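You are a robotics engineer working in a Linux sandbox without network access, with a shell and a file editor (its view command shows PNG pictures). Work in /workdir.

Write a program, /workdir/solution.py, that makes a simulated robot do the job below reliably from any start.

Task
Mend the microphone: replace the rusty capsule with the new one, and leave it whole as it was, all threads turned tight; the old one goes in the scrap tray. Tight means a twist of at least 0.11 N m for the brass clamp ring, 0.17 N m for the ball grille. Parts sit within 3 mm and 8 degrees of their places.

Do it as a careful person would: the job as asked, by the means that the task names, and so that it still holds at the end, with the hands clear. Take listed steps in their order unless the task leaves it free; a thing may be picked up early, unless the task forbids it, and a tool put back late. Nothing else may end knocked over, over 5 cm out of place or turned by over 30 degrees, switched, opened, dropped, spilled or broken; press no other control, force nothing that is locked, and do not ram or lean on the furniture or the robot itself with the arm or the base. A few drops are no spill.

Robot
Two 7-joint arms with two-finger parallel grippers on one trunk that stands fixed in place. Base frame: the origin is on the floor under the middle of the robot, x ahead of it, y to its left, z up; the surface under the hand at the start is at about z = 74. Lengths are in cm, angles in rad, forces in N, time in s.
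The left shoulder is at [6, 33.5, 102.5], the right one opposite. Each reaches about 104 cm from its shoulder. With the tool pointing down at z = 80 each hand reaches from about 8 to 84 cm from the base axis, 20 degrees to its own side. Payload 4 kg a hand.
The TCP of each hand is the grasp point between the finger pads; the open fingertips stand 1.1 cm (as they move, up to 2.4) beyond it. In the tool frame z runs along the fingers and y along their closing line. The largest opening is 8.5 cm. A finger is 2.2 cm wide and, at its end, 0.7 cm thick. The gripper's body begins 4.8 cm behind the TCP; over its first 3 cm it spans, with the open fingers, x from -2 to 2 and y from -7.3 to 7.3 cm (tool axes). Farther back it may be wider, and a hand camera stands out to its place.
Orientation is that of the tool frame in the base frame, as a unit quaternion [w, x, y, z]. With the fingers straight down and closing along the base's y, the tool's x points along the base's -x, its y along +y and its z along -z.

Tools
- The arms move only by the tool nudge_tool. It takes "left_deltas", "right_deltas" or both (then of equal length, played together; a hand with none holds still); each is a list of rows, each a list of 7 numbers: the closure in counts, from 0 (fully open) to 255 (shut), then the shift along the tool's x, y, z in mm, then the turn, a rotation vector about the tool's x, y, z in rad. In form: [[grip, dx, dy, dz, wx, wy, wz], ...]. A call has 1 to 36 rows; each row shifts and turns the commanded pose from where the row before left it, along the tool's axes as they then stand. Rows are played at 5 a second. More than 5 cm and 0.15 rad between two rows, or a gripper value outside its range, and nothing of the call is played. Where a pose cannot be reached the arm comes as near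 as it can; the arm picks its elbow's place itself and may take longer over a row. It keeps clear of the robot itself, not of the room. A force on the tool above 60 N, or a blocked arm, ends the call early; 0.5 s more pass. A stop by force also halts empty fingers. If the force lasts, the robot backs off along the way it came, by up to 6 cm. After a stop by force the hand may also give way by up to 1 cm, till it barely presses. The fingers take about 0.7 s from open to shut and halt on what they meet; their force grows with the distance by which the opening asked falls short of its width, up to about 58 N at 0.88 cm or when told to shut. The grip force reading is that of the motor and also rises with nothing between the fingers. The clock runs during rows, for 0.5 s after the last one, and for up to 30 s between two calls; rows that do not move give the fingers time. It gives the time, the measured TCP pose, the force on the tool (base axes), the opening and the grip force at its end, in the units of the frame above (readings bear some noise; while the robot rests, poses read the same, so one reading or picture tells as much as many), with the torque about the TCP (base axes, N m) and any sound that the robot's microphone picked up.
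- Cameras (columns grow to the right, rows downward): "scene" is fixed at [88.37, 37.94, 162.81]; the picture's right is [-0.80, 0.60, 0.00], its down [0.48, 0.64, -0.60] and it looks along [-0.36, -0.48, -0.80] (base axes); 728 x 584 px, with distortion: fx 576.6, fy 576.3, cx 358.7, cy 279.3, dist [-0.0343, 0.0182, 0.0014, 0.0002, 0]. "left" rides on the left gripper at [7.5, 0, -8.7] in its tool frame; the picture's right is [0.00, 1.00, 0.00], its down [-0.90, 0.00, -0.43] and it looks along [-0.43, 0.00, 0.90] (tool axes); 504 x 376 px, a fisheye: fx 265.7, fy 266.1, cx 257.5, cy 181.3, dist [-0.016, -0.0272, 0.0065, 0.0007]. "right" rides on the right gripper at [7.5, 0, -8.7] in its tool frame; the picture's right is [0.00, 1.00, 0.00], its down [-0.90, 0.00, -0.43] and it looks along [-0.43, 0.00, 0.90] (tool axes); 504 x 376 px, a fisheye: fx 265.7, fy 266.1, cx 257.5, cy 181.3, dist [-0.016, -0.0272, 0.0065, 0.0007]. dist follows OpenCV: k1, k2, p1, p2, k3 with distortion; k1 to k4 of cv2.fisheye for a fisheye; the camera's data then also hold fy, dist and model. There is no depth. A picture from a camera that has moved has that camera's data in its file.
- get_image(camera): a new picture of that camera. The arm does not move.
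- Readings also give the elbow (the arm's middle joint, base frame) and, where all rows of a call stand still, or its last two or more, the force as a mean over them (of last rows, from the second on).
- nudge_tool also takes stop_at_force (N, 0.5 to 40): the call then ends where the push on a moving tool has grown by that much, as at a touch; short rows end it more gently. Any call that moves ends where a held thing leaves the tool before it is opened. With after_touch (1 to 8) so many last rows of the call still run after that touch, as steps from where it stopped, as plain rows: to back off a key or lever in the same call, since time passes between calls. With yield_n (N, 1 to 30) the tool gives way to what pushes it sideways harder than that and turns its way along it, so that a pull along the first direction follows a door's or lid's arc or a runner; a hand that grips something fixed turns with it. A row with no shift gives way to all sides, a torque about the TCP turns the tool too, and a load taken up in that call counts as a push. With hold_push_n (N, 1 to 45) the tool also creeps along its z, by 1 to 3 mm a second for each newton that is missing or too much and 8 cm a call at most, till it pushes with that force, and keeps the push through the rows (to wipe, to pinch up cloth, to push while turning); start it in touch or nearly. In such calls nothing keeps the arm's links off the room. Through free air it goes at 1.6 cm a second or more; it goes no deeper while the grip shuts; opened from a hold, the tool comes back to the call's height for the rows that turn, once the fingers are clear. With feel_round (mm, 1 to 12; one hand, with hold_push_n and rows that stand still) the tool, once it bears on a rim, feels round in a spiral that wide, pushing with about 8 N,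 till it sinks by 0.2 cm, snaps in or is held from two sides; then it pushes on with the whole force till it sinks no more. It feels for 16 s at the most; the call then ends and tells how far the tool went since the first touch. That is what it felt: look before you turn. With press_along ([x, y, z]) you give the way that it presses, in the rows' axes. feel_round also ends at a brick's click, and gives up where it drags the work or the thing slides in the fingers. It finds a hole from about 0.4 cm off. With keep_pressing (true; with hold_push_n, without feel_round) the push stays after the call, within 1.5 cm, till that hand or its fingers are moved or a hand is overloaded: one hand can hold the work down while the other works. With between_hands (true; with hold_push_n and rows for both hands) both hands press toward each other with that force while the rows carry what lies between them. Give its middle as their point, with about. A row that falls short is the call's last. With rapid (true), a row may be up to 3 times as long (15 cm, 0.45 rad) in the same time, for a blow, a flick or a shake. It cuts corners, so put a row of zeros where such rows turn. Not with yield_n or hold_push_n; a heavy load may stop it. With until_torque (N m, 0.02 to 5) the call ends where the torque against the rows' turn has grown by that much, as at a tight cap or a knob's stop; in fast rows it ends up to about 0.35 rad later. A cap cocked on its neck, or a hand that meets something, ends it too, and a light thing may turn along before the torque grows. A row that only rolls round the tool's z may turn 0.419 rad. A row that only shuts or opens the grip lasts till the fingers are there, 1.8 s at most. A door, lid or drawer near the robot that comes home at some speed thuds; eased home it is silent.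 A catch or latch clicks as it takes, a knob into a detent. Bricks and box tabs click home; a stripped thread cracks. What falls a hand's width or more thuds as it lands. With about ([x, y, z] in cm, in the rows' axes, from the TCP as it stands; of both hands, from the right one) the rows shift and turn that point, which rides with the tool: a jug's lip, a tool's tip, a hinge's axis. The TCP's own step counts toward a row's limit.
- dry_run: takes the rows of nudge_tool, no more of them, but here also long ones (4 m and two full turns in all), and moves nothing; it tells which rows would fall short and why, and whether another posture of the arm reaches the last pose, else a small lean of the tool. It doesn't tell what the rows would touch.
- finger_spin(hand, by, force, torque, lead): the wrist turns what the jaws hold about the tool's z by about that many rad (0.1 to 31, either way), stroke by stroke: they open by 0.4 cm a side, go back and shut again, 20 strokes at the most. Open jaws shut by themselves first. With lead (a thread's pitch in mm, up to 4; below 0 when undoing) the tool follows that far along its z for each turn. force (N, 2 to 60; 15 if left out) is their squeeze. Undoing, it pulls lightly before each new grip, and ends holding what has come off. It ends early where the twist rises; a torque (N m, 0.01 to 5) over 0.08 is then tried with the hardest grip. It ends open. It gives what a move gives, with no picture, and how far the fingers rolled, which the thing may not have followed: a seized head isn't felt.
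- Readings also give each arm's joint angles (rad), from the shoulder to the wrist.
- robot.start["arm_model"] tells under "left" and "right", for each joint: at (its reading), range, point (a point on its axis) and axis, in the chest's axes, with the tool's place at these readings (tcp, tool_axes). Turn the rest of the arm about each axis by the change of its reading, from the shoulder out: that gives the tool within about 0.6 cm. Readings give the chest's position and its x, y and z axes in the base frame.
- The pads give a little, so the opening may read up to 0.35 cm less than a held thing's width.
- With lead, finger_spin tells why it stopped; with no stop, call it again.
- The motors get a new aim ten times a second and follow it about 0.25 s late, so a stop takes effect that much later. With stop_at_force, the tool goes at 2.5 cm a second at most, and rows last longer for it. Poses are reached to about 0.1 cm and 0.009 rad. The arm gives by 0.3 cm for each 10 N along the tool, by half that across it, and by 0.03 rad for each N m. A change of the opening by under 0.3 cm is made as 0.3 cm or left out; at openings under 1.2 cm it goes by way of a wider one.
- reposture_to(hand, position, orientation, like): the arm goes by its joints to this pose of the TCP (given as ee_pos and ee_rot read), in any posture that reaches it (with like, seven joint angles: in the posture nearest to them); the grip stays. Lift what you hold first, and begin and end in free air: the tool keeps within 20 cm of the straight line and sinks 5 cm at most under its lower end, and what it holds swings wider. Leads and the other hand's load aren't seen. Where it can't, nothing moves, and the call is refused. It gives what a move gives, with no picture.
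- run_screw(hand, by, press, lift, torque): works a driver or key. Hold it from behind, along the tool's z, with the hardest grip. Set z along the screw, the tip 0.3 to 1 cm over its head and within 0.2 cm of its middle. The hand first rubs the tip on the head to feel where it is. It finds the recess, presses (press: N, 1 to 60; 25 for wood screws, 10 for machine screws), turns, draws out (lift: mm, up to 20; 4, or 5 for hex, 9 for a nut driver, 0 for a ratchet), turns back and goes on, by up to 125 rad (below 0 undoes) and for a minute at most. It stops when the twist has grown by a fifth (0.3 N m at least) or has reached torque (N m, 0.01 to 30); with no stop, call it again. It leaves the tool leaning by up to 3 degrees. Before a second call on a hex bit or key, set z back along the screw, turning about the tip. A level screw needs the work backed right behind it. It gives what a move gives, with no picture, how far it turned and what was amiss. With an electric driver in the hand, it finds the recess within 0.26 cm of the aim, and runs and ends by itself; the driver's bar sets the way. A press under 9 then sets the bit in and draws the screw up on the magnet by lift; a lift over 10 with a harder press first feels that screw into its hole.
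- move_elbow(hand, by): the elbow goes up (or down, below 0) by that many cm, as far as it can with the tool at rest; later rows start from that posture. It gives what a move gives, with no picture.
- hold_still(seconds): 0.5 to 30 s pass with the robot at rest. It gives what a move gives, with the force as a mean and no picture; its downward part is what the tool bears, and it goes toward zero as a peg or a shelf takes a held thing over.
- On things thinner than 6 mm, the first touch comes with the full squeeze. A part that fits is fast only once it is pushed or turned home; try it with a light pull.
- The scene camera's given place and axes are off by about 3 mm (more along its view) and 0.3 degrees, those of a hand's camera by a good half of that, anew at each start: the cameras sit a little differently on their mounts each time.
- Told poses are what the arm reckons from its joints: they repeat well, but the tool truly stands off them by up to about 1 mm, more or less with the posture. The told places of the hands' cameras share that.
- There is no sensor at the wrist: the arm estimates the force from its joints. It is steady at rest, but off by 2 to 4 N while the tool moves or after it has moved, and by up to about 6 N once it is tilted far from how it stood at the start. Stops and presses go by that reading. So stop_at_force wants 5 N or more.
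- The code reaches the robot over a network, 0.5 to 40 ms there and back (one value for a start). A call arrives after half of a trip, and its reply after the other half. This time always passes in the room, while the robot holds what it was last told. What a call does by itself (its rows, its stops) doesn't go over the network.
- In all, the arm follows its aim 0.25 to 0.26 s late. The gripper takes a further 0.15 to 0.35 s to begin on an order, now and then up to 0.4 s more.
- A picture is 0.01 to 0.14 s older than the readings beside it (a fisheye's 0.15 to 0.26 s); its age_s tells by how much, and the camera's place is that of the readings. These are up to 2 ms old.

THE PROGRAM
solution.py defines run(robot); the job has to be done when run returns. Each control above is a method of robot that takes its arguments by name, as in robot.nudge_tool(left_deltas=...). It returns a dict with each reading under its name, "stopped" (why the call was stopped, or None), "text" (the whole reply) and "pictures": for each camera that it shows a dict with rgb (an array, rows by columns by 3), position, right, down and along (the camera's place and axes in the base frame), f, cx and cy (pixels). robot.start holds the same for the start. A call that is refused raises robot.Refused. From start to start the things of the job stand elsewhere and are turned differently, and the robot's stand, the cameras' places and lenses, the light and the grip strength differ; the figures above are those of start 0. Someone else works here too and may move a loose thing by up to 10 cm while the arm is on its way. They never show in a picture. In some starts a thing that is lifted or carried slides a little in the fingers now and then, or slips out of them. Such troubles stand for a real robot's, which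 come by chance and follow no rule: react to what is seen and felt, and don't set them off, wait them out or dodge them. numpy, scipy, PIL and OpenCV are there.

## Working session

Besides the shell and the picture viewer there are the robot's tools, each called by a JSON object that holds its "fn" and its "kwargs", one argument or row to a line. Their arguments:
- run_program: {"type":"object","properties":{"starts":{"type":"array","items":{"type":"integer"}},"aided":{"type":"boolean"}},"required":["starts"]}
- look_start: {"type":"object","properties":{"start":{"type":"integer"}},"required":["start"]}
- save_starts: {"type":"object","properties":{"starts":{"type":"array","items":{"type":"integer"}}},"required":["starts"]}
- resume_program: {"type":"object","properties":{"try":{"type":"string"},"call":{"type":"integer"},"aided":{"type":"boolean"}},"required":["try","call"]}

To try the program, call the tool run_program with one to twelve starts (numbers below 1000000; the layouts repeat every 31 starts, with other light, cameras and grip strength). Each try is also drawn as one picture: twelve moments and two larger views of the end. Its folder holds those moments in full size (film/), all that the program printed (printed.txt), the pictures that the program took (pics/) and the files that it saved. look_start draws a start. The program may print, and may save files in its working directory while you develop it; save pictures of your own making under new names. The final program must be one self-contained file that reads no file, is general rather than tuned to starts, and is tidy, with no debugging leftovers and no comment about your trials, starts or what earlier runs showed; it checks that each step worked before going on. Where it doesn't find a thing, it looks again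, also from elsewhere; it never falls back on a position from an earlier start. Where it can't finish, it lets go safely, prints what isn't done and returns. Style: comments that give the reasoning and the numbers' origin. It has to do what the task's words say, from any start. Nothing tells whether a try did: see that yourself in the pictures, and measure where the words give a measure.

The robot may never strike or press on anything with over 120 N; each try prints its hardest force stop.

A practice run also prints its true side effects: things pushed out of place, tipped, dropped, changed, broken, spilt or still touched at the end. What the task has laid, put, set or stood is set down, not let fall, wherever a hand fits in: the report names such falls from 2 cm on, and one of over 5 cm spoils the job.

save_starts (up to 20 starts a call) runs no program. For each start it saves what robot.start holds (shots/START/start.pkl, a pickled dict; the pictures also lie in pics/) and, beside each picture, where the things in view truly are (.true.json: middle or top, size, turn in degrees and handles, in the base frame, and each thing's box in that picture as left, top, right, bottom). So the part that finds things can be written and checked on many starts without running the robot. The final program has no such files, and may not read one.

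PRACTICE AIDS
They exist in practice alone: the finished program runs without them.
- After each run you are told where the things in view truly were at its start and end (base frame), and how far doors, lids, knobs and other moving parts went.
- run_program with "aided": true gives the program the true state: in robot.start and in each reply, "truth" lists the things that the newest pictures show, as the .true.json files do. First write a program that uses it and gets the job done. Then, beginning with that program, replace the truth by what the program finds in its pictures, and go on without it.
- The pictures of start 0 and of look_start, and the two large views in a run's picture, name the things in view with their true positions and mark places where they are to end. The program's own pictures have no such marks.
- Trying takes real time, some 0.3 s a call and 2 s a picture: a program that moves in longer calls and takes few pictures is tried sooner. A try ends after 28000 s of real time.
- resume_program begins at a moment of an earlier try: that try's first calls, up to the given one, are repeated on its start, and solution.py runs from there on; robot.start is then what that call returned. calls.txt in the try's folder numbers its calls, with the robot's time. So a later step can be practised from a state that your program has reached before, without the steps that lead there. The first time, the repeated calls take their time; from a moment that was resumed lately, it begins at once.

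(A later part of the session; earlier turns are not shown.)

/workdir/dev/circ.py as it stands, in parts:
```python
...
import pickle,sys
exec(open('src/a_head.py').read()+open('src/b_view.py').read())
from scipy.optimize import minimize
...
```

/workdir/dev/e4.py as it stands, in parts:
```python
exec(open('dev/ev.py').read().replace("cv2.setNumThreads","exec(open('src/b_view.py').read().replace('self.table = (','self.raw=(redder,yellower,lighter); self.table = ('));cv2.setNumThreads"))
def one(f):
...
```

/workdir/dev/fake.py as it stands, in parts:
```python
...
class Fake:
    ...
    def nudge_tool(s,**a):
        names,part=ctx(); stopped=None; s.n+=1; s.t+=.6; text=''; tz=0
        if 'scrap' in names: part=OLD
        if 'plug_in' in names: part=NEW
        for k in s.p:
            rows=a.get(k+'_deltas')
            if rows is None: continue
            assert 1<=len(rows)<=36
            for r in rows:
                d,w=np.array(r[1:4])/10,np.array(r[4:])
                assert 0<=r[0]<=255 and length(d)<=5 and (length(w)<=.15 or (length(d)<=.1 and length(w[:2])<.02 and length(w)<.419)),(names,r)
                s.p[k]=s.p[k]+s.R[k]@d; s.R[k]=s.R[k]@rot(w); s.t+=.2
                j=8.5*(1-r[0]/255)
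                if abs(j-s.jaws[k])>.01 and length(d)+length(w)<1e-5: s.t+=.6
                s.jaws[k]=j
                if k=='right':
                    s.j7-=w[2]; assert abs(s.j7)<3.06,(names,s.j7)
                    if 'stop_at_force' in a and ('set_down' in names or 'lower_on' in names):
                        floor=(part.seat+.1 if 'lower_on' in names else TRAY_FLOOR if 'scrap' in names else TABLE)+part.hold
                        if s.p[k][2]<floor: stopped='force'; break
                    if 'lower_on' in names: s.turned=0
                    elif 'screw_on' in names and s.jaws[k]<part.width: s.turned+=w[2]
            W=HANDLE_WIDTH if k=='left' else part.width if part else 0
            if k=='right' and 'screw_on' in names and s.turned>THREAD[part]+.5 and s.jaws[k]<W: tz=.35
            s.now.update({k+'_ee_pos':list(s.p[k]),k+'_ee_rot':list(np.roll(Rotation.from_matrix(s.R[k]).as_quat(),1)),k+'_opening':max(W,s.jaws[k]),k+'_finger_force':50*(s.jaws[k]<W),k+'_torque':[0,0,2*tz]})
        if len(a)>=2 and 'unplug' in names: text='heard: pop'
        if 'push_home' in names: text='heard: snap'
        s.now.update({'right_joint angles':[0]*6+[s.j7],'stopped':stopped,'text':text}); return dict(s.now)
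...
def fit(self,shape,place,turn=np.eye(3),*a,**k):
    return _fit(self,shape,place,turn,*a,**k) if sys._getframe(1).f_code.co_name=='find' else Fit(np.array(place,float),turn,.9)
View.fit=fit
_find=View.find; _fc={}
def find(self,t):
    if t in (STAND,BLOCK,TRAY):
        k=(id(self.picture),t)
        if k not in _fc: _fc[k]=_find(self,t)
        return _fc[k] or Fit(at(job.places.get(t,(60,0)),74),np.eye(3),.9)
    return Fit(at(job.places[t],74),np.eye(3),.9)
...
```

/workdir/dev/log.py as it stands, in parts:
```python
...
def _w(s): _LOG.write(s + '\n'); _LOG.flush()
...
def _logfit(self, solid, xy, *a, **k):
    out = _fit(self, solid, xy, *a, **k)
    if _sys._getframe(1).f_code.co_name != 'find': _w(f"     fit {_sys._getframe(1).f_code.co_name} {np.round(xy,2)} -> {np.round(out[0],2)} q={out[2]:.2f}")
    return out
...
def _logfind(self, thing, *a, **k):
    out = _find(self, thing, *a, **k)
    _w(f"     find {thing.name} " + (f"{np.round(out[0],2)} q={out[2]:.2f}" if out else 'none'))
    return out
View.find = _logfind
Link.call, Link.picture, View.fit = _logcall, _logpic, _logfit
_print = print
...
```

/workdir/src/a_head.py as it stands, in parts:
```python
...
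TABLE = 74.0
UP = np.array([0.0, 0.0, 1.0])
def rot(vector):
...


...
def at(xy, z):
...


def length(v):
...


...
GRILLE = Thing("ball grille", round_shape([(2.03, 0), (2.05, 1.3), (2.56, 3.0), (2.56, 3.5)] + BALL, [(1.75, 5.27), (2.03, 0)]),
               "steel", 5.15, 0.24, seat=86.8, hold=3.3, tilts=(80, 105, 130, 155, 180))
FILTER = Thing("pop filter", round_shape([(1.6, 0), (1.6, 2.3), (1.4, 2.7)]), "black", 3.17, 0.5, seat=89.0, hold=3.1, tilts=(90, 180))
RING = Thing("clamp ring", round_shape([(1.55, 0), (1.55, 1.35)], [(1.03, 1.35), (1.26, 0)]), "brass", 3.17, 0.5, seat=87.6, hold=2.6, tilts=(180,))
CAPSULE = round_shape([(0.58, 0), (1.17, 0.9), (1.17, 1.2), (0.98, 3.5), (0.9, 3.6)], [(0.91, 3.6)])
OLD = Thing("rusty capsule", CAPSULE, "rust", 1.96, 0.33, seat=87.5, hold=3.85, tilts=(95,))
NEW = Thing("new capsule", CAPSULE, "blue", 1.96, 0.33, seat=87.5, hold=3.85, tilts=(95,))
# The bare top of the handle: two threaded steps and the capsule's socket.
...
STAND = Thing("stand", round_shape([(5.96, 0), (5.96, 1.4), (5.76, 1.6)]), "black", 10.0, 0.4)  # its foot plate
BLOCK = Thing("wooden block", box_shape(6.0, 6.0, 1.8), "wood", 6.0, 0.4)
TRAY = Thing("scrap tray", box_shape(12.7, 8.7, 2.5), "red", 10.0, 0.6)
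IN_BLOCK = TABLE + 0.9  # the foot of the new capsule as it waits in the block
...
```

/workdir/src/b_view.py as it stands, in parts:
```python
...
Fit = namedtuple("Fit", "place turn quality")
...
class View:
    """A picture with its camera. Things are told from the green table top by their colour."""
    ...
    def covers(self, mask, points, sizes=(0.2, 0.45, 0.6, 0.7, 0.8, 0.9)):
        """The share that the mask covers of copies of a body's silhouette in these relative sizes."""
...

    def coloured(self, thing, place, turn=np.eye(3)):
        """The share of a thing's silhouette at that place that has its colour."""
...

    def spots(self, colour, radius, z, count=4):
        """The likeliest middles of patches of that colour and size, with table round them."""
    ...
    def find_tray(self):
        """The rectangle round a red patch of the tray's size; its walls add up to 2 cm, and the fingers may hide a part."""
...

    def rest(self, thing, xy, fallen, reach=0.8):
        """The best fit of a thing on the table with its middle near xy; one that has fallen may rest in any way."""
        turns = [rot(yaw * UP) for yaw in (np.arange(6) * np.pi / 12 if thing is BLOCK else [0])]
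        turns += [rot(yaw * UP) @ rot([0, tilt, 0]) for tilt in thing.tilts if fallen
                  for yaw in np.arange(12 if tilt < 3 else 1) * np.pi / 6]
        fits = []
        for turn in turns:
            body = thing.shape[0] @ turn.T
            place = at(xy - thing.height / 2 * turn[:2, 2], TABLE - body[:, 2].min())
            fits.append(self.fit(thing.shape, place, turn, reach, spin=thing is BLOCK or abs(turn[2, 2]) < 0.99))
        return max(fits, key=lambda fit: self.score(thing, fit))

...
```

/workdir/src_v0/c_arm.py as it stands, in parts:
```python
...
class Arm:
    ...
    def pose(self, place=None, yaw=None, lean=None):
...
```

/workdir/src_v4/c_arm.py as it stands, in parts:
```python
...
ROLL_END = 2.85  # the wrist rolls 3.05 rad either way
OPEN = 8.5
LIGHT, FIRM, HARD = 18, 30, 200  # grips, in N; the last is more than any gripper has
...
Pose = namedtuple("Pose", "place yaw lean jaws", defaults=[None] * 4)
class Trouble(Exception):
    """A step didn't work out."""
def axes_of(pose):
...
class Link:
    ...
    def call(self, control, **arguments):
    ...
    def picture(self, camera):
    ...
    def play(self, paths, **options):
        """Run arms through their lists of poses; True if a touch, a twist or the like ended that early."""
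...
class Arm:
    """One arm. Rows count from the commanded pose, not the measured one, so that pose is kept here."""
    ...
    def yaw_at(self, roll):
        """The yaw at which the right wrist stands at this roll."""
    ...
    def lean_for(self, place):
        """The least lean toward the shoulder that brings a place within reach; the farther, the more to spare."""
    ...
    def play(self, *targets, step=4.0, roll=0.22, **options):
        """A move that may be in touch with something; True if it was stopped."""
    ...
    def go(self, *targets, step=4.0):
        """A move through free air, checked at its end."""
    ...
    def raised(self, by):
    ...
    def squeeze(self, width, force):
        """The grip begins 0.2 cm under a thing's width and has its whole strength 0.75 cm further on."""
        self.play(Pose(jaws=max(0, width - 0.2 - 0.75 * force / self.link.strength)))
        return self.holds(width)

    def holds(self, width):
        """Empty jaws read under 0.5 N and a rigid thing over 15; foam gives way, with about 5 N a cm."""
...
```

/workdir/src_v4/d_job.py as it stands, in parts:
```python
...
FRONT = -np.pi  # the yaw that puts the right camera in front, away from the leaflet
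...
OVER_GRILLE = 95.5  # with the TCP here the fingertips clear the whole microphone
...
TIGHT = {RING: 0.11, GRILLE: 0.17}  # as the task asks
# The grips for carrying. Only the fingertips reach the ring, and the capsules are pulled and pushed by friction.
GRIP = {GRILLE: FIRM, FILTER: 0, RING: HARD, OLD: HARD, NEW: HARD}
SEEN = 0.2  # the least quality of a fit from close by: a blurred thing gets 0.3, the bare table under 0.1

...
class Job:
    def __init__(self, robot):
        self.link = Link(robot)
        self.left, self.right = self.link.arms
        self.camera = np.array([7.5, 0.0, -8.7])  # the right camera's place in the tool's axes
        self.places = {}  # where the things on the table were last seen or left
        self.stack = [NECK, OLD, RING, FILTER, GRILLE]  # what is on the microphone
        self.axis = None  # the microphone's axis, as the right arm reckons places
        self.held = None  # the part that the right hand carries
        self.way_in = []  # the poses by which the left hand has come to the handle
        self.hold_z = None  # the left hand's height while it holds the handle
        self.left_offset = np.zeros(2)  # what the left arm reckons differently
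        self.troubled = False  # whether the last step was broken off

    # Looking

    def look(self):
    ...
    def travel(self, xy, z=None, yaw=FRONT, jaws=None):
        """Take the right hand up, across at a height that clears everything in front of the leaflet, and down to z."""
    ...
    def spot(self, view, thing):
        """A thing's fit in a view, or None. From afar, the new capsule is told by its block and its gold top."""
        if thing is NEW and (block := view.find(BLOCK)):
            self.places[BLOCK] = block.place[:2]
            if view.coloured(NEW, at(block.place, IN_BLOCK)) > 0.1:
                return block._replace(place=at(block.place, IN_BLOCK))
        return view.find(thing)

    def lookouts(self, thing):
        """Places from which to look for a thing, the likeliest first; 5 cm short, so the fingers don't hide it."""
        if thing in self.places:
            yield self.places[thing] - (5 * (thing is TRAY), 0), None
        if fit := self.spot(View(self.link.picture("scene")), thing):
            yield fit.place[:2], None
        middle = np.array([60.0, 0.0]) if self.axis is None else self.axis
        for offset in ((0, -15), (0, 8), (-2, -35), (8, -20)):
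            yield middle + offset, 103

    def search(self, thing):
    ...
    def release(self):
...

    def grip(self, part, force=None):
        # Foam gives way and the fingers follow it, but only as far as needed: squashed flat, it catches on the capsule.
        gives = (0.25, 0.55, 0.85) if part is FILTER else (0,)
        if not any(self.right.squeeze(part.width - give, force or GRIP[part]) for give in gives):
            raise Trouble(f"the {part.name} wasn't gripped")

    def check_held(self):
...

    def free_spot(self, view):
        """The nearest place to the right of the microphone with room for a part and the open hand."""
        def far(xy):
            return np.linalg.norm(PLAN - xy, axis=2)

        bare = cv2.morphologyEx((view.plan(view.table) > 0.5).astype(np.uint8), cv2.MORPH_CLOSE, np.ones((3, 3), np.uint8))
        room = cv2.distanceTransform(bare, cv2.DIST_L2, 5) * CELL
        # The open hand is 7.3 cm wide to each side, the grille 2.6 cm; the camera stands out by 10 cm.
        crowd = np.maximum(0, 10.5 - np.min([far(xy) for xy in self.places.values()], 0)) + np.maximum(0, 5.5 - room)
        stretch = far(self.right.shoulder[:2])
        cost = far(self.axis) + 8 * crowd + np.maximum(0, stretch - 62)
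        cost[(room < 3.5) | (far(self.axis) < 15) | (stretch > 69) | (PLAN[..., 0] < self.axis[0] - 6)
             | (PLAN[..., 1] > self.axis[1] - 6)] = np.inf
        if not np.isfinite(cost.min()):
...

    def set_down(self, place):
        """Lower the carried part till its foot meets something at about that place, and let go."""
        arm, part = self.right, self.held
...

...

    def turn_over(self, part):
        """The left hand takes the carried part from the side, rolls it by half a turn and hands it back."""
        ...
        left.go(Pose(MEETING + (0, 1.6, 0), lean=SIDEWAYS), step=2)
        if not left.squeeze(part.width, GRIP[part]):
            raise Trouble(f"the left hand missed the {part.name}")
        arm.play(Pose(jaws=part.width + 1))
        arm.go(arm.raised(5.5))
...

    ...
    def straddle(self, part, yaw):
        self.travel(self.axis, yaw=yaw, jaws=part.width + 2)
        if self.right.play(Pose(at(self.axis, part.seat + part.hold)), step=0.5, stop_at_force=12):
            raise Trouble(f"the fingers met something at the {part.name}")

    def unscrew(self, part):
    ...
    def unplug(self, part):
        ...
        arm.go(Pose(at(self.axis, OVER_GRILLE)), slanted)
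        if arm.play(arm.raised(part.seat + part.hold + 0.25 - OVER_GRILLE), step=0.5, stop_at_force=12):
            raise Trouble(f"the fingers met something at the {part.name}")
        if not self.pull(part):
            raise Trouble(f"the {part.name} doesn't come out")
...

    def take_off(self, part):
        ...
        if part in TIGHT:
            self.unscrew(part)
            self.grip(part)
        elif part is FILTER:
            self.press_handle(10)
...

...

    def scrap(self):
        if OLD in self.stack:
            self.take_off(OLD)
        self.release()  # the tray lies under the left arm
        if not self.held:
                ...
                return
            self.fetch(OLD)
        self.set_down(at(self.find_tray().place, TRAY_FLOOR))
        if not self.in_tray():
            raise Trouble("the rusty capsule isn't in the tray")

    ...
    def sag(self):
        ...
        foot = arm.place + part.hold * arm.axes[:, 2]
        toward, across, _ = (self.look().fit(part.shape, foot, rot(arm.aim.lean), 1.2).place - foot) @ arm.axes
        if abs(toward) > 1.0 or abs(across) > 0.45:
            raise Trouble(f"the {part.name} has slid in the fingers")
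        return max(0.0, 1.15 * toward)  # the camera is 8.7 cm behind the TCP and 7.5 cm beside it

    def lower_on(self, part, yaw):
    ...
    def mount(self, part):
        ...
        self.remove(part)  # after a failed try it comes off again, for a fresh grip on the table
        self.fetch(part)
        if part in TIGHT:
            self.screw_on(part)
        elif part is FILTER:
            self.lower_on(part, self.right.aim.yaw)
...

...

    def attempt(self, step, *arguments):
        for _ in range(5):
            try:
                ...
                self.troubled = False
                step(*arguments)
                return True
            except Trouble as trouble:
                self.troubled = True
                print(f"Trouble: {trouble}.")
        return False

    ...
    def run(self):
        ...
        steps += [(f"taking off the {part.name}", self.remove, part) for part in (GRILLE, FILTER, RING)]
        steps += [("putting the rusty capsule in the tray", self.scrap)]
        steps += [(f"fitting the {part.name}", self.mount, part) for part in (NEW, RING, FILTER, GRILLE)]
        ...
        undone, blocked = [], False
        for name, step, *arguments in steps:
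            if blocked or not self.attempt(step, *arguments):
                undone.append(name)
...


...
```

View /workdir/v/a.png

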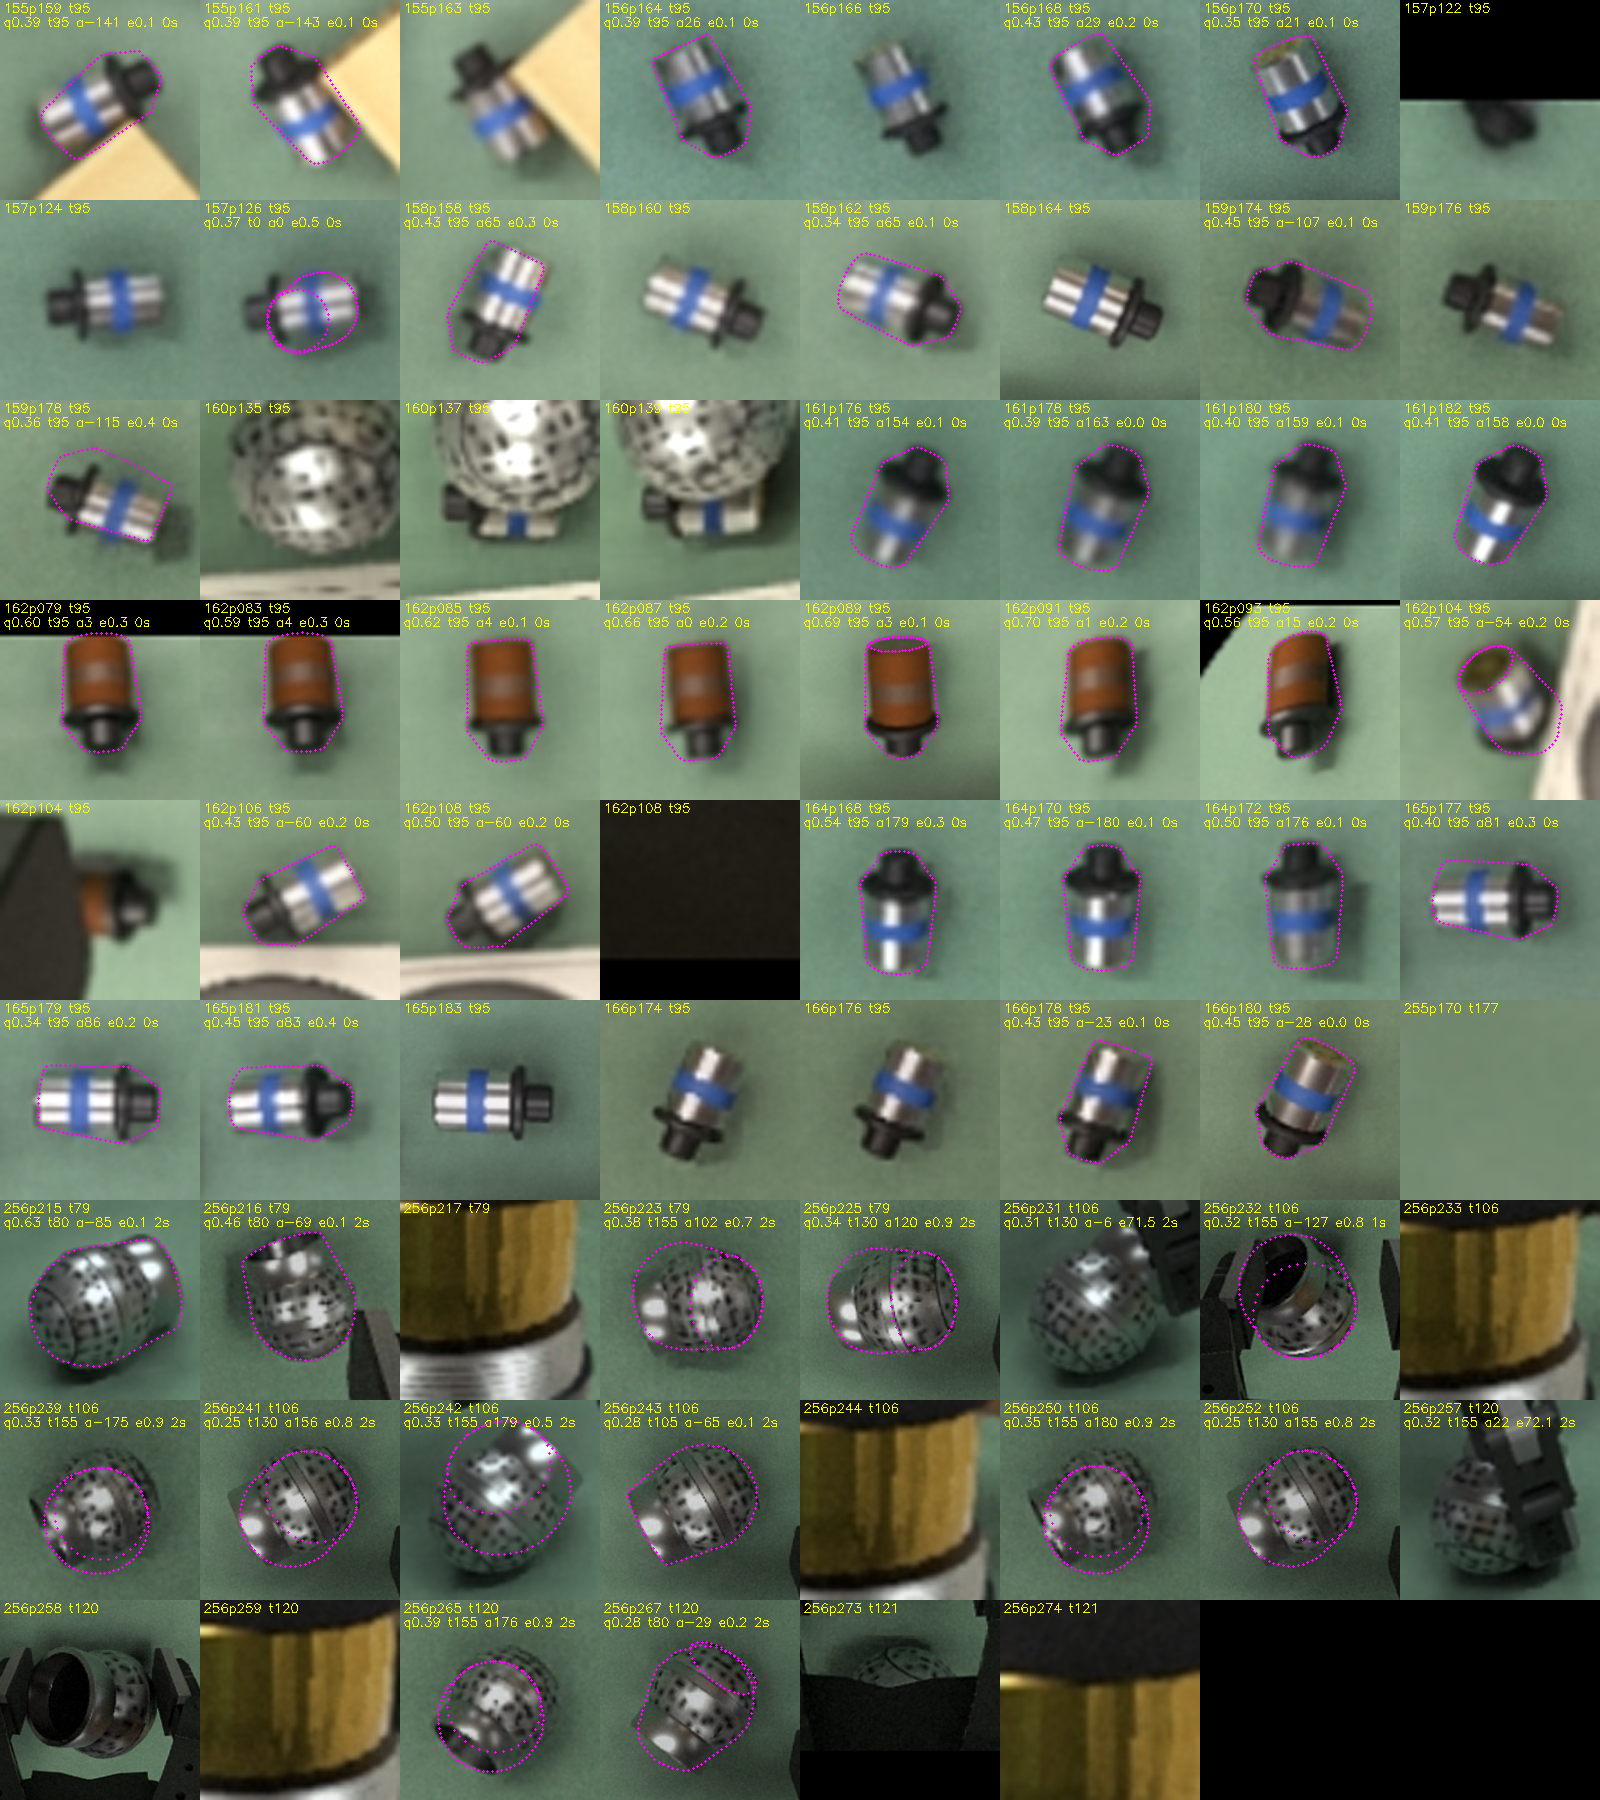

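```bash
cd /workdir; python3 - <<'EOF'
p='src/a_head.py'; s=open(p).read()
s=s.replace('"blue", 1.96, 0.33,','"blue", 1.96, 0.15,')
open(p,'w').write(s)

p='src/b_view.py'; s=open(p).read()
old=s[s.index('    def rest(self'):]
new='''    def rests(self, thing, xy, fallen, reach=0.8):
        """A fit for each way in which a thing may rest on the table, with its middle near xy."""
        turns = [rot(yaw * UP) for yaw in (np.arange(6) * np.pi / 12 if thing is BLOCK else [0])]
        turns += [rot(yaw * UP) @ rot([0, tilt, 0]) for tilt in thing.tilts if fallen
                  for yaw in np.arange(12 if tilt < 3 else 1) * np.pi / 6]
        for turn in turns:
            body = thing.shape[0] @ turn.T
            place = at(xy - thing.height / 2 * turn[:2, 2], TABLE - body[:, 2].min())
            fit = self.fit(thing.shape, place, turn, reach, spin=thing is BLOCK or abs(turn[2, 2]) < 0.99)
            if thing.shape is CAPSULE and fallen:
                foot = thing.shape[0][thing.shape[0][:, 2] < 1] @ fit.turn.T + fit.place
                fit = fit._replace(quality=fit.quality * (0.5 + 0.7 * self.covers(self.colours["black"], foot)))
            yield fit

    def find(self, thing, fallen=False):
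        """The best fit of a thing on the table, or None."""
        if thing is TRAY:
            return self.find_tray()
        radius = thing.width / 2
        best, best_score = None, thing.least
        for xy in self.spots(thing.colour, radius, TABLE + thing.height / 2):
            for fit in self.rests(thing, xy, fallen, 1 + radius / 4):
                alone = self.covers(self.table, thing.shape[0] @ fit.turn.T + fit.place, (1.2, 1.35))
                score = fit.quality * min(1, 2 * self.coloured(thing, fit.place, fit.turn)) * min(1, 1.4 * alone)
                if score > best_score:
                    best, best_score = fit._replace(quality=score), score
        return best

'''
s=s.replace(old,new); open(p,'w').write(s)

p='src/d_job.py'; s=open(p).read()
def rep(a,b):
    global s
    assert s.count(a)==1,(s.count(a),a)
    s=s.replace(a,b)
rep('''# The grips for carrying. Only the fingertips reach the ring, and the capsules are pulled and pushed by friction.
GRIP = {GRILLE: FIRM, FILTER: 0, RING: HARD, OLD: HARD, NEW: HARD}
''','''# The grips for carrying; the capsules are pulled and pushed by friction.
GRIP = {GRILLE: FIRM, FILTER: 0, RING: FIRM, OLD: HARD, NEW: HARD}
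# A part on its side is gripped this far from its foot: the grille at its band, a capsule clear of its flange.
WAIST = {GRILLE: 3.25, FILTER: 1.7, OLD: 2.5, NEW: 2.5}
''')
rep('''            self.unscrew(part)
            self.grip(part)
''','''            self.unscrew(part)
''')
rep('''        self.troubled = False  # whether the last step was broken off
''','''        self.troubled = False  # whether the last step was broken off
        self.upset = set()  # the parts with which there was trouble; they may have fallen over
''')
rep('''        return view.find(thing)

''','''        return view.find(thing, thing in self.upset)

''')
rep('''        if fit := self.spot(View(self.link.picture("scene")), thing):''','''        self.release()  # the left arm may hide it
        if fit := self.spot(View(self.link.picture("scene")), thing):''')
rep('''    def grip(self, part, force=None):
        # Foam gives way and the fingers follow it, but only as far as needed: squashed flat, it catches on the capsule.
        gives = (0.25, 0.55, 0.85) if part is FILTER else (0,)
        if not any(self.right.squeeze(part.width - give, force or GRIP[part]) for give in gives):
''','''    def grip(self, part, force=None, arm=None):
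        # Foam gives way and the fingers follow it, but only as far as needed: squashed flat, it catches on the capsule.
        gives = (0.25, 0.55, 0.85) if part is FILTER else (0,)
        if not any((arm or self.right).squeeze(part.width - give, force or GRIP[part]) for give in gives):
''')
rep('''        if not left.squeeze(part.width, GRIP[part]):
            raise Trouble(f"the left hand missed the {part.name}")
''','''        self.grip(part, arm=left)
''')
rep('''    def free_spot(self, view):
        """The nearest place to the right of the microphone with room for a part and the open hand."""
''','''    def free_spot(self, view, aisle):
        """The nearest place to the right of the microphone with room for the open hand, and that much more along y."""
''')
rep('''        crowd = np.maximum(0, 10.5 - np.min([far(xy) for xy in self.places.values()], 0)) + np.maximum(0, 5.5 - room)
''','''        nearest = np.min([far(xy + (0, y)) for xy in self.places.values() for y in (-aisle, 0, aisle)], 0)
        crowd = np.maximum(0, 10.5 - nearest) + np.maximum(0, 5.5 - room)
''')
old=s[s.index('    def set_down(self, place):'):s.index('    def turn_over(self, part):')]
new='''    def touch_down(self, pose):
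        """Lower the carried part till it meets something, and let go. It may have slid by 2.4 cm, or lie 1.2 cm flatter."""
        arm, part = self.right, self.held
        arm.go(pose._replace(place=pose.place + 8 * UP), pose._replace(place=pose.place + 2.8 * UP))
        self.check_held()
        for force in (5, 7):  # the force reading wanders by up to 4 N, so an early touch is tried again
            touched = arm.play(pose._replace(place=pose.place - 2.2 * UP), step=0.35, stop_at_force=force)
            self.check_held()
            if arm.place[2] < pose.place[2] + 0.4:
                break
        if not touched or arm.place[2] > pose.place[2] + 2.4:
            raise Trouble(f"the {part.name} found no floor")
        arm.play(Pose(jaws=part.width + 1.6))
        self.held = None

    def set_down(self, place):
        part = self.held
        lean = self.right.lean_for(place + (part.hold + 2) * UP)
        self.touch_down(Pose(place + rot(lean) @ (part.hold * UP), lean=lean))
        self.places[part] = place[:2]

    def park(self, yaw=FRONT, aisle=0):
        self.travel(self.axis + (-3, -18))
        self.check_held()
        spot = self.free_spot(self.look(), aisle)
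        self.right.go(Pose(at(spot, self.right.aim.place[2]), yaw))
        self.set_down(at(spot, TABLE))

    def clearance(self, part, xy, yaw):
        """The room left by the open hand's links (6 cm to each side) and its camera, over a part at this yaw."""
        out, across = axes_of(Pose(yaw=yaw, lean=np.zeros(3))).T[:2, :2]
        links, camera = xy + np.outer(np.linspace(-6, 6, 13), across), xy + 8.5 * out
        rooms = [np.linalg.norm(links - place, axis=1).min() - 1.5 - thing.width / 2
                 for thing, place in self.places.items() if thing not in (part, BLOCK, STAND, TRAY)]
        rooms += [np.linalg.norm(links - self.axis, axis=1).min() - 6, length(camera - self.axis) - 6]
        return min(*rooms, min(*links[:, 0], camera[0]) - (self.axis[0] - 13.5))  # the leaflet's face, at the links' height

    def descend(self, part, *poses, force=10):
        if self.right.play(*poses, step=0.5, stop_at_force=force):
            raise Trouble(f"the fingers met something at the {part.name}")

    def lift(self, part):
        self.grip(part)
        self.held = part
        del self.places[part]
        self.right.go(self.right.raised(3), step=1.5)
        self.check_held()

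    def pick_standing(self, part, place):
        arm = self.right
        rooms = {i: min(1.0, self.clearance(part, place[:2], FRONT + i * np.pi / 6)) for i in (0, 1, -1, 2, -2, 3, -3)}
        first = max(rooms, key=rooms.get)
        self.travel(place, place[2] + part.hold + 4, FRONT + first * np.pi / 6)
        view = self.look()
        fit = view.fit(part.shape, place)
        if fit.quality < SEEN or view.coloured(part, fit.place) < 0.15:
            raise Trouble(f"the {part.name} isn't where it was")
        tcp = fit.place + part.hold * UP
        self.descend(part, Pose(at(tcp, arm.aim.place[2]), jaws=part.width + 2), Pose(tcp))
        # Two grips at right angles put the part on the tool's axis.
        second = next((i for i in (first + 3, first - 3) if rooms.get(i, 0) > 0.3), None)
        if second is not None:
            arm.squeeze(part.width, min(LIGHT, GRIP[part]))
            arm.play(Pose(jaws=part.width + 1.2), Pose(yaw=FRONT + second * np.pi / 6))
        self.lift(part)

    def pick_lying(self, part, fit):
        """Grip a part across its axis, with the fingertips 0.25 cm over the table."""
        arm, axis = self.right, fit.turn[:, 2]
        xy = (fit.place + WAIST[part] * axis)[:2]
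        least = arm.yaw_at(-ROLL_END)
        yaws = np.arange(least + (np.arctan2(axis[1], axis[0]) - least) % np.pi, arm.yaw_at(ROLL_END), np.pi)
        self.travel(xy, TABLE + 10, max(yaws, key=lambda yaw: self.clearance(part, xy, yaw)), jaws=part.width + 2)
        self.descend(part, Pose(at(xy, TABLE + 2.65)))
        self.lift(part)

    def posture(self, part, xy):
        """How a fallen part rests. From one side an outline fits two postures, so three looks vote."""
        fits = []
        for yaw in (FRONT - np.pi / 2, FRONT + np.pi / 2, FRONT):
            self.travel(xy, TABLE + 10 if self.clearance(part, xy, yaw) > 0 else None, yaw)
            fits.append(list(self.look().rests(part, xy, fallen=True)))
        return max(max(zip(*fits), key=lambda same: sum(fit.quality for fit in same)), key=lambda fit: fit.quality)

    def fetch(self, part):
        """Pick a part up; one that is to go on the microphone has to be upright for that."""
        fit, view = self.search(part)
        for other in set(self.places) & {GRILLE, FILTER, RING} - {part}:
            if seen := view.find(other):
                self.places[other] = seen.place[:2]
        if fit.place[1] > self.axis[1] - 5:
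            self.release()  # it has rolled toward the left arm
        if part in self.upset and fit.place[2] != IN_BLOCK:
            fit = self.posture(part, (fit.place + part.height / 2 * fit.turn[:, 2])[:2])
        axis = fit.turn[:, 2]
        if abs(axis[2]) > 0.99:
            self.pick_standing(part, at(fit.place, min(fit.place[2], fit.place[2] + part.height * axis[2])))
        else:
            self.pick_lying(part, fit)
        if part is OLD or axis[2] > 0.99:
            return
        if axis[2] < -0.99:
            self.turn_over(part)
        else:
            self.stand_up(part, axis)
        raise Trouble(f"the {part.name} had fallen over, and has been set upright")

    def stand_up(self, part, axis):
        """Lay the carried part down with its top toward +y, grip it again leaning that way, and lean back.

        The hand can lean by 0.5 rad toward its camera and by 1.15 rad away from it before either nears the table.
        """
        def leaning(angle, height):
            lean = np.array([angle, 0.0, 0.0])
            return Pose(at(spot, TABLE + height) + rot(lean) @ (behind * UP), lean=lean)

        arm = self.right
        self.park(FRONT + np.pi / 2 * np.sign(axis @ arm.axes[:, 0]), aisle=8)
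        spot = self.places[part]
        behind = (2.9 - part.width / 2) / np.cos(0.5)  # from the waist to the TCP; the fingertips' corner then clears the table
        arm.go(arm.raised(7), Pose(yaw=FRONT + np.pi / 2, jaws=part.width + 2.5), leaning(-0.5, 8))
        self.descend(part, leaning(-0.5, part.width / 2))
        self.lift(part)
        self.touch_down(leaning(min(np.arccos(axis[2]) - 0.5, 1.15), WAIST[part]))
        self.places[part] = spot
        arm.go(arm.raised(7))

'''
s=s.replace(old,new)
rep('''        if self.right.play(Pose(at(self.axis, part.seat + part.hold)), step=0.5, stop_at_force=12):
            raise Trouble(f"the fingers met something at the {part.name}")
''','''        self.descend(part, Pose(at(self.axis, part.seat + part.hold)), force=12)
''')
rep('''        if arm.play(arm.raised(part.seat + part.hold + 0.25 - OVER_GRILLE), step=0.5, stop_at_force=12):
            raise Trouble(f"the fingers met something at the {part.name}")
''','''        self.descend(part, arm.raised(part.seat + part.hold + 0.25 - OVER_GRILLE), force=12)
''')
rep('''        toward, across, _ = (self.look().fit(part.shape, foot, rot(arm.aim.lean), 1.2).place - foot) @ arm.axes
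        if abs(toward) > 1.0 or abs(across) > 0.45:
            raise Trouble(f"the {part.name} has slid in the fingers")
        return max(0.0, 1.15 * toward)  # the camera is 8.7 cm behind the TCP and 7.5 cm beside it
''','''        toward, across, _ = (self.look().fit(part.shape, foot, rot(arm.aim.lean), 1.4).place - foot) @ arm.axes
        if not -1.0 < toward < 1.4 or abs(across) > 0.45:
            raise Trouble(f"the {part.name} is askew in the fingers")
        beside, _, behind = np.abs(self.camera)
        return max(0.0, toward / (beside - toward) * (behind + part.hold - part.height / 2))
''')
rep('''    def scrap(self):
        if OLD in self.stack:
            self.take_off(OLD)
''','''    def scrap(self, part):
        if part in self.stack:
            self.take_off(part)
''')
rep('''            self.fetch(OLD)
''','''            self.fetch(part)
''')
rep('''            raise Trouble("the rusty capsule isn't in the tray")''','''            raise Trouble(f"the {part.name} isn't in the tray")''')
rep('''        self.fetch(part)
        if part in TIGHT:''','''        self.fetch(part)
        if not self.hold_z:
            raise Trouble(f"the left hand had to make way for the {part.name}")
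        if part in TIGHT:''')
rep('''    def attempt(self, step, *arguments):
        for _ in range(5):''','''    def attempt(self, step, *parts):
        for _ in range(8):''')
rep('''                step(*arguments)
''','''                step(*parts)
''')
rep('''                self.troubled = True
''','''                self.troubled = True
                self.upset.update(parts)
''')
rep('self.scrap)]','self.scrap, OLD)]')
rep('''        for name, step, *arguments in steps:
            if blocked or not self.attempt(step, *arguments):''','''        for name, step, *parts in steps:
            if blocked or not self.attempt(step, *parts):''')
open(p,'w').write(s)

p='src/c_arm.py'; s=open(p).read()
rep('''        self.play(Pose(jaws=max(0, width - 0.2 - 0.75 * force / self.link.strength)))
''','''        self.play(Pose(jaws=max(0, width - 0.2 - 0.75 * force / self.link.strength)))
        if not force:
            self.link.call("hold_still", seconds=1.0)  # foam resists at first, and gives way a moment later
''')
open(p,'w').write(s)
EOF
sed -i 's/^def find(self,t):/def find(self,t,fallen=False):/' dev/fake.py; sed -i "s/=='find' else Fit/in ('find','rests') else Fit/" dev/fake.py; python3 dev/fake.py 0
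```

```text
Traceback (most recent call last):
  File "/workdir/dev/fake.py", line 68, in <module>
    r=Fake(); job=Job(r); job.run(); print('ok',r.n,'calls',r.pics,'pictures',round(r.t),'s')
                          ~~~~~~~^^
  File "<string>", line 1088, in run
  File "<string>", line 1067, in attempt
  File "<string>", line 546, in survey
  File "/workdir/dev/fake.py", line 63, in find
    if k not in _fc: _fc[k]=_find(self,t)
                            ~~~~~^^^^^^^^
  File "<string>", line 284, in find
  File "<string>", line 271, in rests
  File "/workdir/dev/fake.py", line 57, in fit
    return _fit(self,shape,place,turn,*a,**k) if sys._getframe(1).f_code.co_namein ('find','rests') else Fit(np.array(place,float),turn,.9)
                                                 ^^^^^^^^^^^^^^^^^^^^^^^^^^^^^^^^^
AttributeError: 'code' object has no attribute 'co_namein'. Did you mean: 'co_name'?
```

```bash
cd /workdir; sed -i "s/co_namein (/co_name in (/" dev/fake.py; python3 dev/fake.py 0
cat > dev/flie.py <<'EOF'
_once={GRILLE:[(80,200),(130,10),(180,0)],NEW:[(95,-90)],FILTER:[(90,90),(180,0)],RING:[(180,0)]}
def posture(self,part,xy,_p=Job.posture):
    _p(self,part,xy)
    t,a=_once[part].pop(0) if _once[part] else (0,0)
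    return Fit(at(xy,76 if t else 74),rot(np.radians(a)*UP)@rot([0,np.radians(t),0]),.9)
Job.posture=posture
_ji=Job.__init__
def ji(s,r): _ji(s,r); s.upset={GRILLE,NEW,FILTER,RING}
Job.__init__=ji
_sp=Job.spot
Job.spot=lambda s,v,t: Fit(at(s.places[t],74),np.eye(3),.9) if t is NEW else _sp(s,v,t)
_sq=Arm.squeeze
Arm.squeeze=lambda s,w,f: _sq(s,w,f) or s.side=='left'
EOF
sed -i "s/if 'stop_at_force' in a and ('set_down' in names or/if 'stop_at_force' in a and ('touch_down' in names or/" dev/fake.py; python3 dev/fake.py 0 dev/flie.py
cat > dev/topple.py <<'EOF'

# ---- dev experiment: topple parts on purpose and let the job pick them up again
def _where_is(job, name):
    for cam in ('right', 'scene'):
        job.link.picture(cam)
        for t in job.link.now.get('truth', []):
            if t['name'] == name and 'centre' in t: return np.array(t['centre']), t['tilt']
    return None, None
_TRUE = {GRILLE: 'ball grille', FILTER: 'black pop filter', NEW: 'new capsule', OLD: 'rusty capsule', RING: 'brass clamp ring'}
def _topple(job, part, rng):
    arm = job.right
    job.travel(job.axis + (-3, -18)); spot = job.free_spot(job.look(), 8)
    a = rng.uniform(-1.0, 0.6); lean = {GRILLE: 1.15, FILTER: 1.15}.get(part, 0.6) * np.array([np.cos(a), np.sin(a), 0])
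    arm.go(Pose(at(spot, arm.aim.place[2]), -np.pi / 2 + a), Pose(at(spot, 86), lean=lean))
    arm.go(Pose(at(spot, TABLE + {GRILLE: 4.2, FILTER: 3.8}.get(part, 4.2)), lean=lean))
    arm.play(Pose(jaws=OPEN)); job.held = None; job.places[part] = spot; job.upset.add(part)
    arm.go(arm.raised(8)); job.travel(spot)
    c, tilt = _where_is(job, _TRUE[part]); _print(f'{part.name} toppled: {c} tilt {tilt}'); _w(f'TOPPLED {part.name} {c} {tilt}')
    if c is not None:
        for d in (-10, 10):
            job.travel(c[:2] + (0, d)); job.link.picture('right')
def _experiment(job):
    rng = np.random.default_rng(int(abs(job.link.robot.start['right_ee_pos'][0]) * 100))
    job.attempt(job.survey)
    for part in (GRILLE, FILTER, NEW):
        if not job.attempt(job.fetch if part is NEW else job.take_off, part): return
        for k in range(2 if part is GRILLE else 1):
            try: _topple(job, part, rng)
            except Trouble as t: _print('topple trouble', t); job.troubled = True
            ok = job.attempt(job.fetch, part)
            _print(f'{part.name} fetched: {ok}, truly', _where_is(job, _TRUE[part]))
            if not ok: break
        if ok:
            try: job.park()
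            except Trouble as t: _print('park trouble', t); job.troubled = True
Job.run = _experiment
EOF
sed -i 's/for _ in range(8):/for _ in range(8):/' src/d_job.py
python3 - <<'EOF'
p='/workdir/dev/log.py'; s=open(p).read()
s=s.replace("if _sys._getframe(1).f_code.co_name != 'find':","if _sys._getframe(1).f_code.co_name not in ('find', 'rests'):")
s=s.replace('''f"{np.round(out[0],2)} q={out[2]:.2f}" if out else 'none'))
    return out
View.find''','''f"{np.round(out[0],2)} q={out[2]:.2f} {_ta(out)}" if out else 'none'))
    return out
def _ta(f): return f"tilt {np.degrees(np.arccos(np.clip(f.turn[2,2],-1,1))):.0f} az {np.degrees(np.arctan2(f.turn[1,2],f.turn[0,2])):.0f}" if f.turn[2,2]<.99 else ''
_posture = Job.posture
def _logposture(self, part, xy):
    out = _posture(self, part, xy); _w(f"     POSTURE {part.name} {np.round(out[0],2)} q={out[2]:.2f} {_ta(out)}"); return out
Job.posture = _logposture
View.find''')
open(p,'w').write(s)
EOF
sed 's/for _ in range(8):/for _ in range(4):/' src/d_job.py > /tmp/d4.py; cat src/a_head.py src/b_view.py src/c_arm.py /tmp/d4.py dev/log.py dev/topple.py > solution.py; python3 -m py_compile solution.py
```

```text
The clamp ring is tight: 0.35 N m after 12.8 rad.
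The ball grille is tight: 0.35 N m after 15.8 rad.
The microphone is mended.
ok 162 calls 28 pictures 354 s
Trouble: the new capsule had fallen over, and has been set upright.
Trouble: the clamp ring had fallen over, and has been set upright.
The clamp ring is tight: 0.35 N m after 12.8 rad.
Trouble: the pop filter had fallen over, and has been set upright.
Trouble: the pop filter had fallen over, and has been set upright.
Trouble: the ball grille had fallen over, and has been set upright.
Trouble: the ball grille had fallen over, and has been set upright.
Trouble: the ball grille had fallen over, and has been set upright.
The ball grille is tight: 0.35 N m after 15.8 rad.
The microphone is mended.
ok 379 calls 93 pictures 946 s
```

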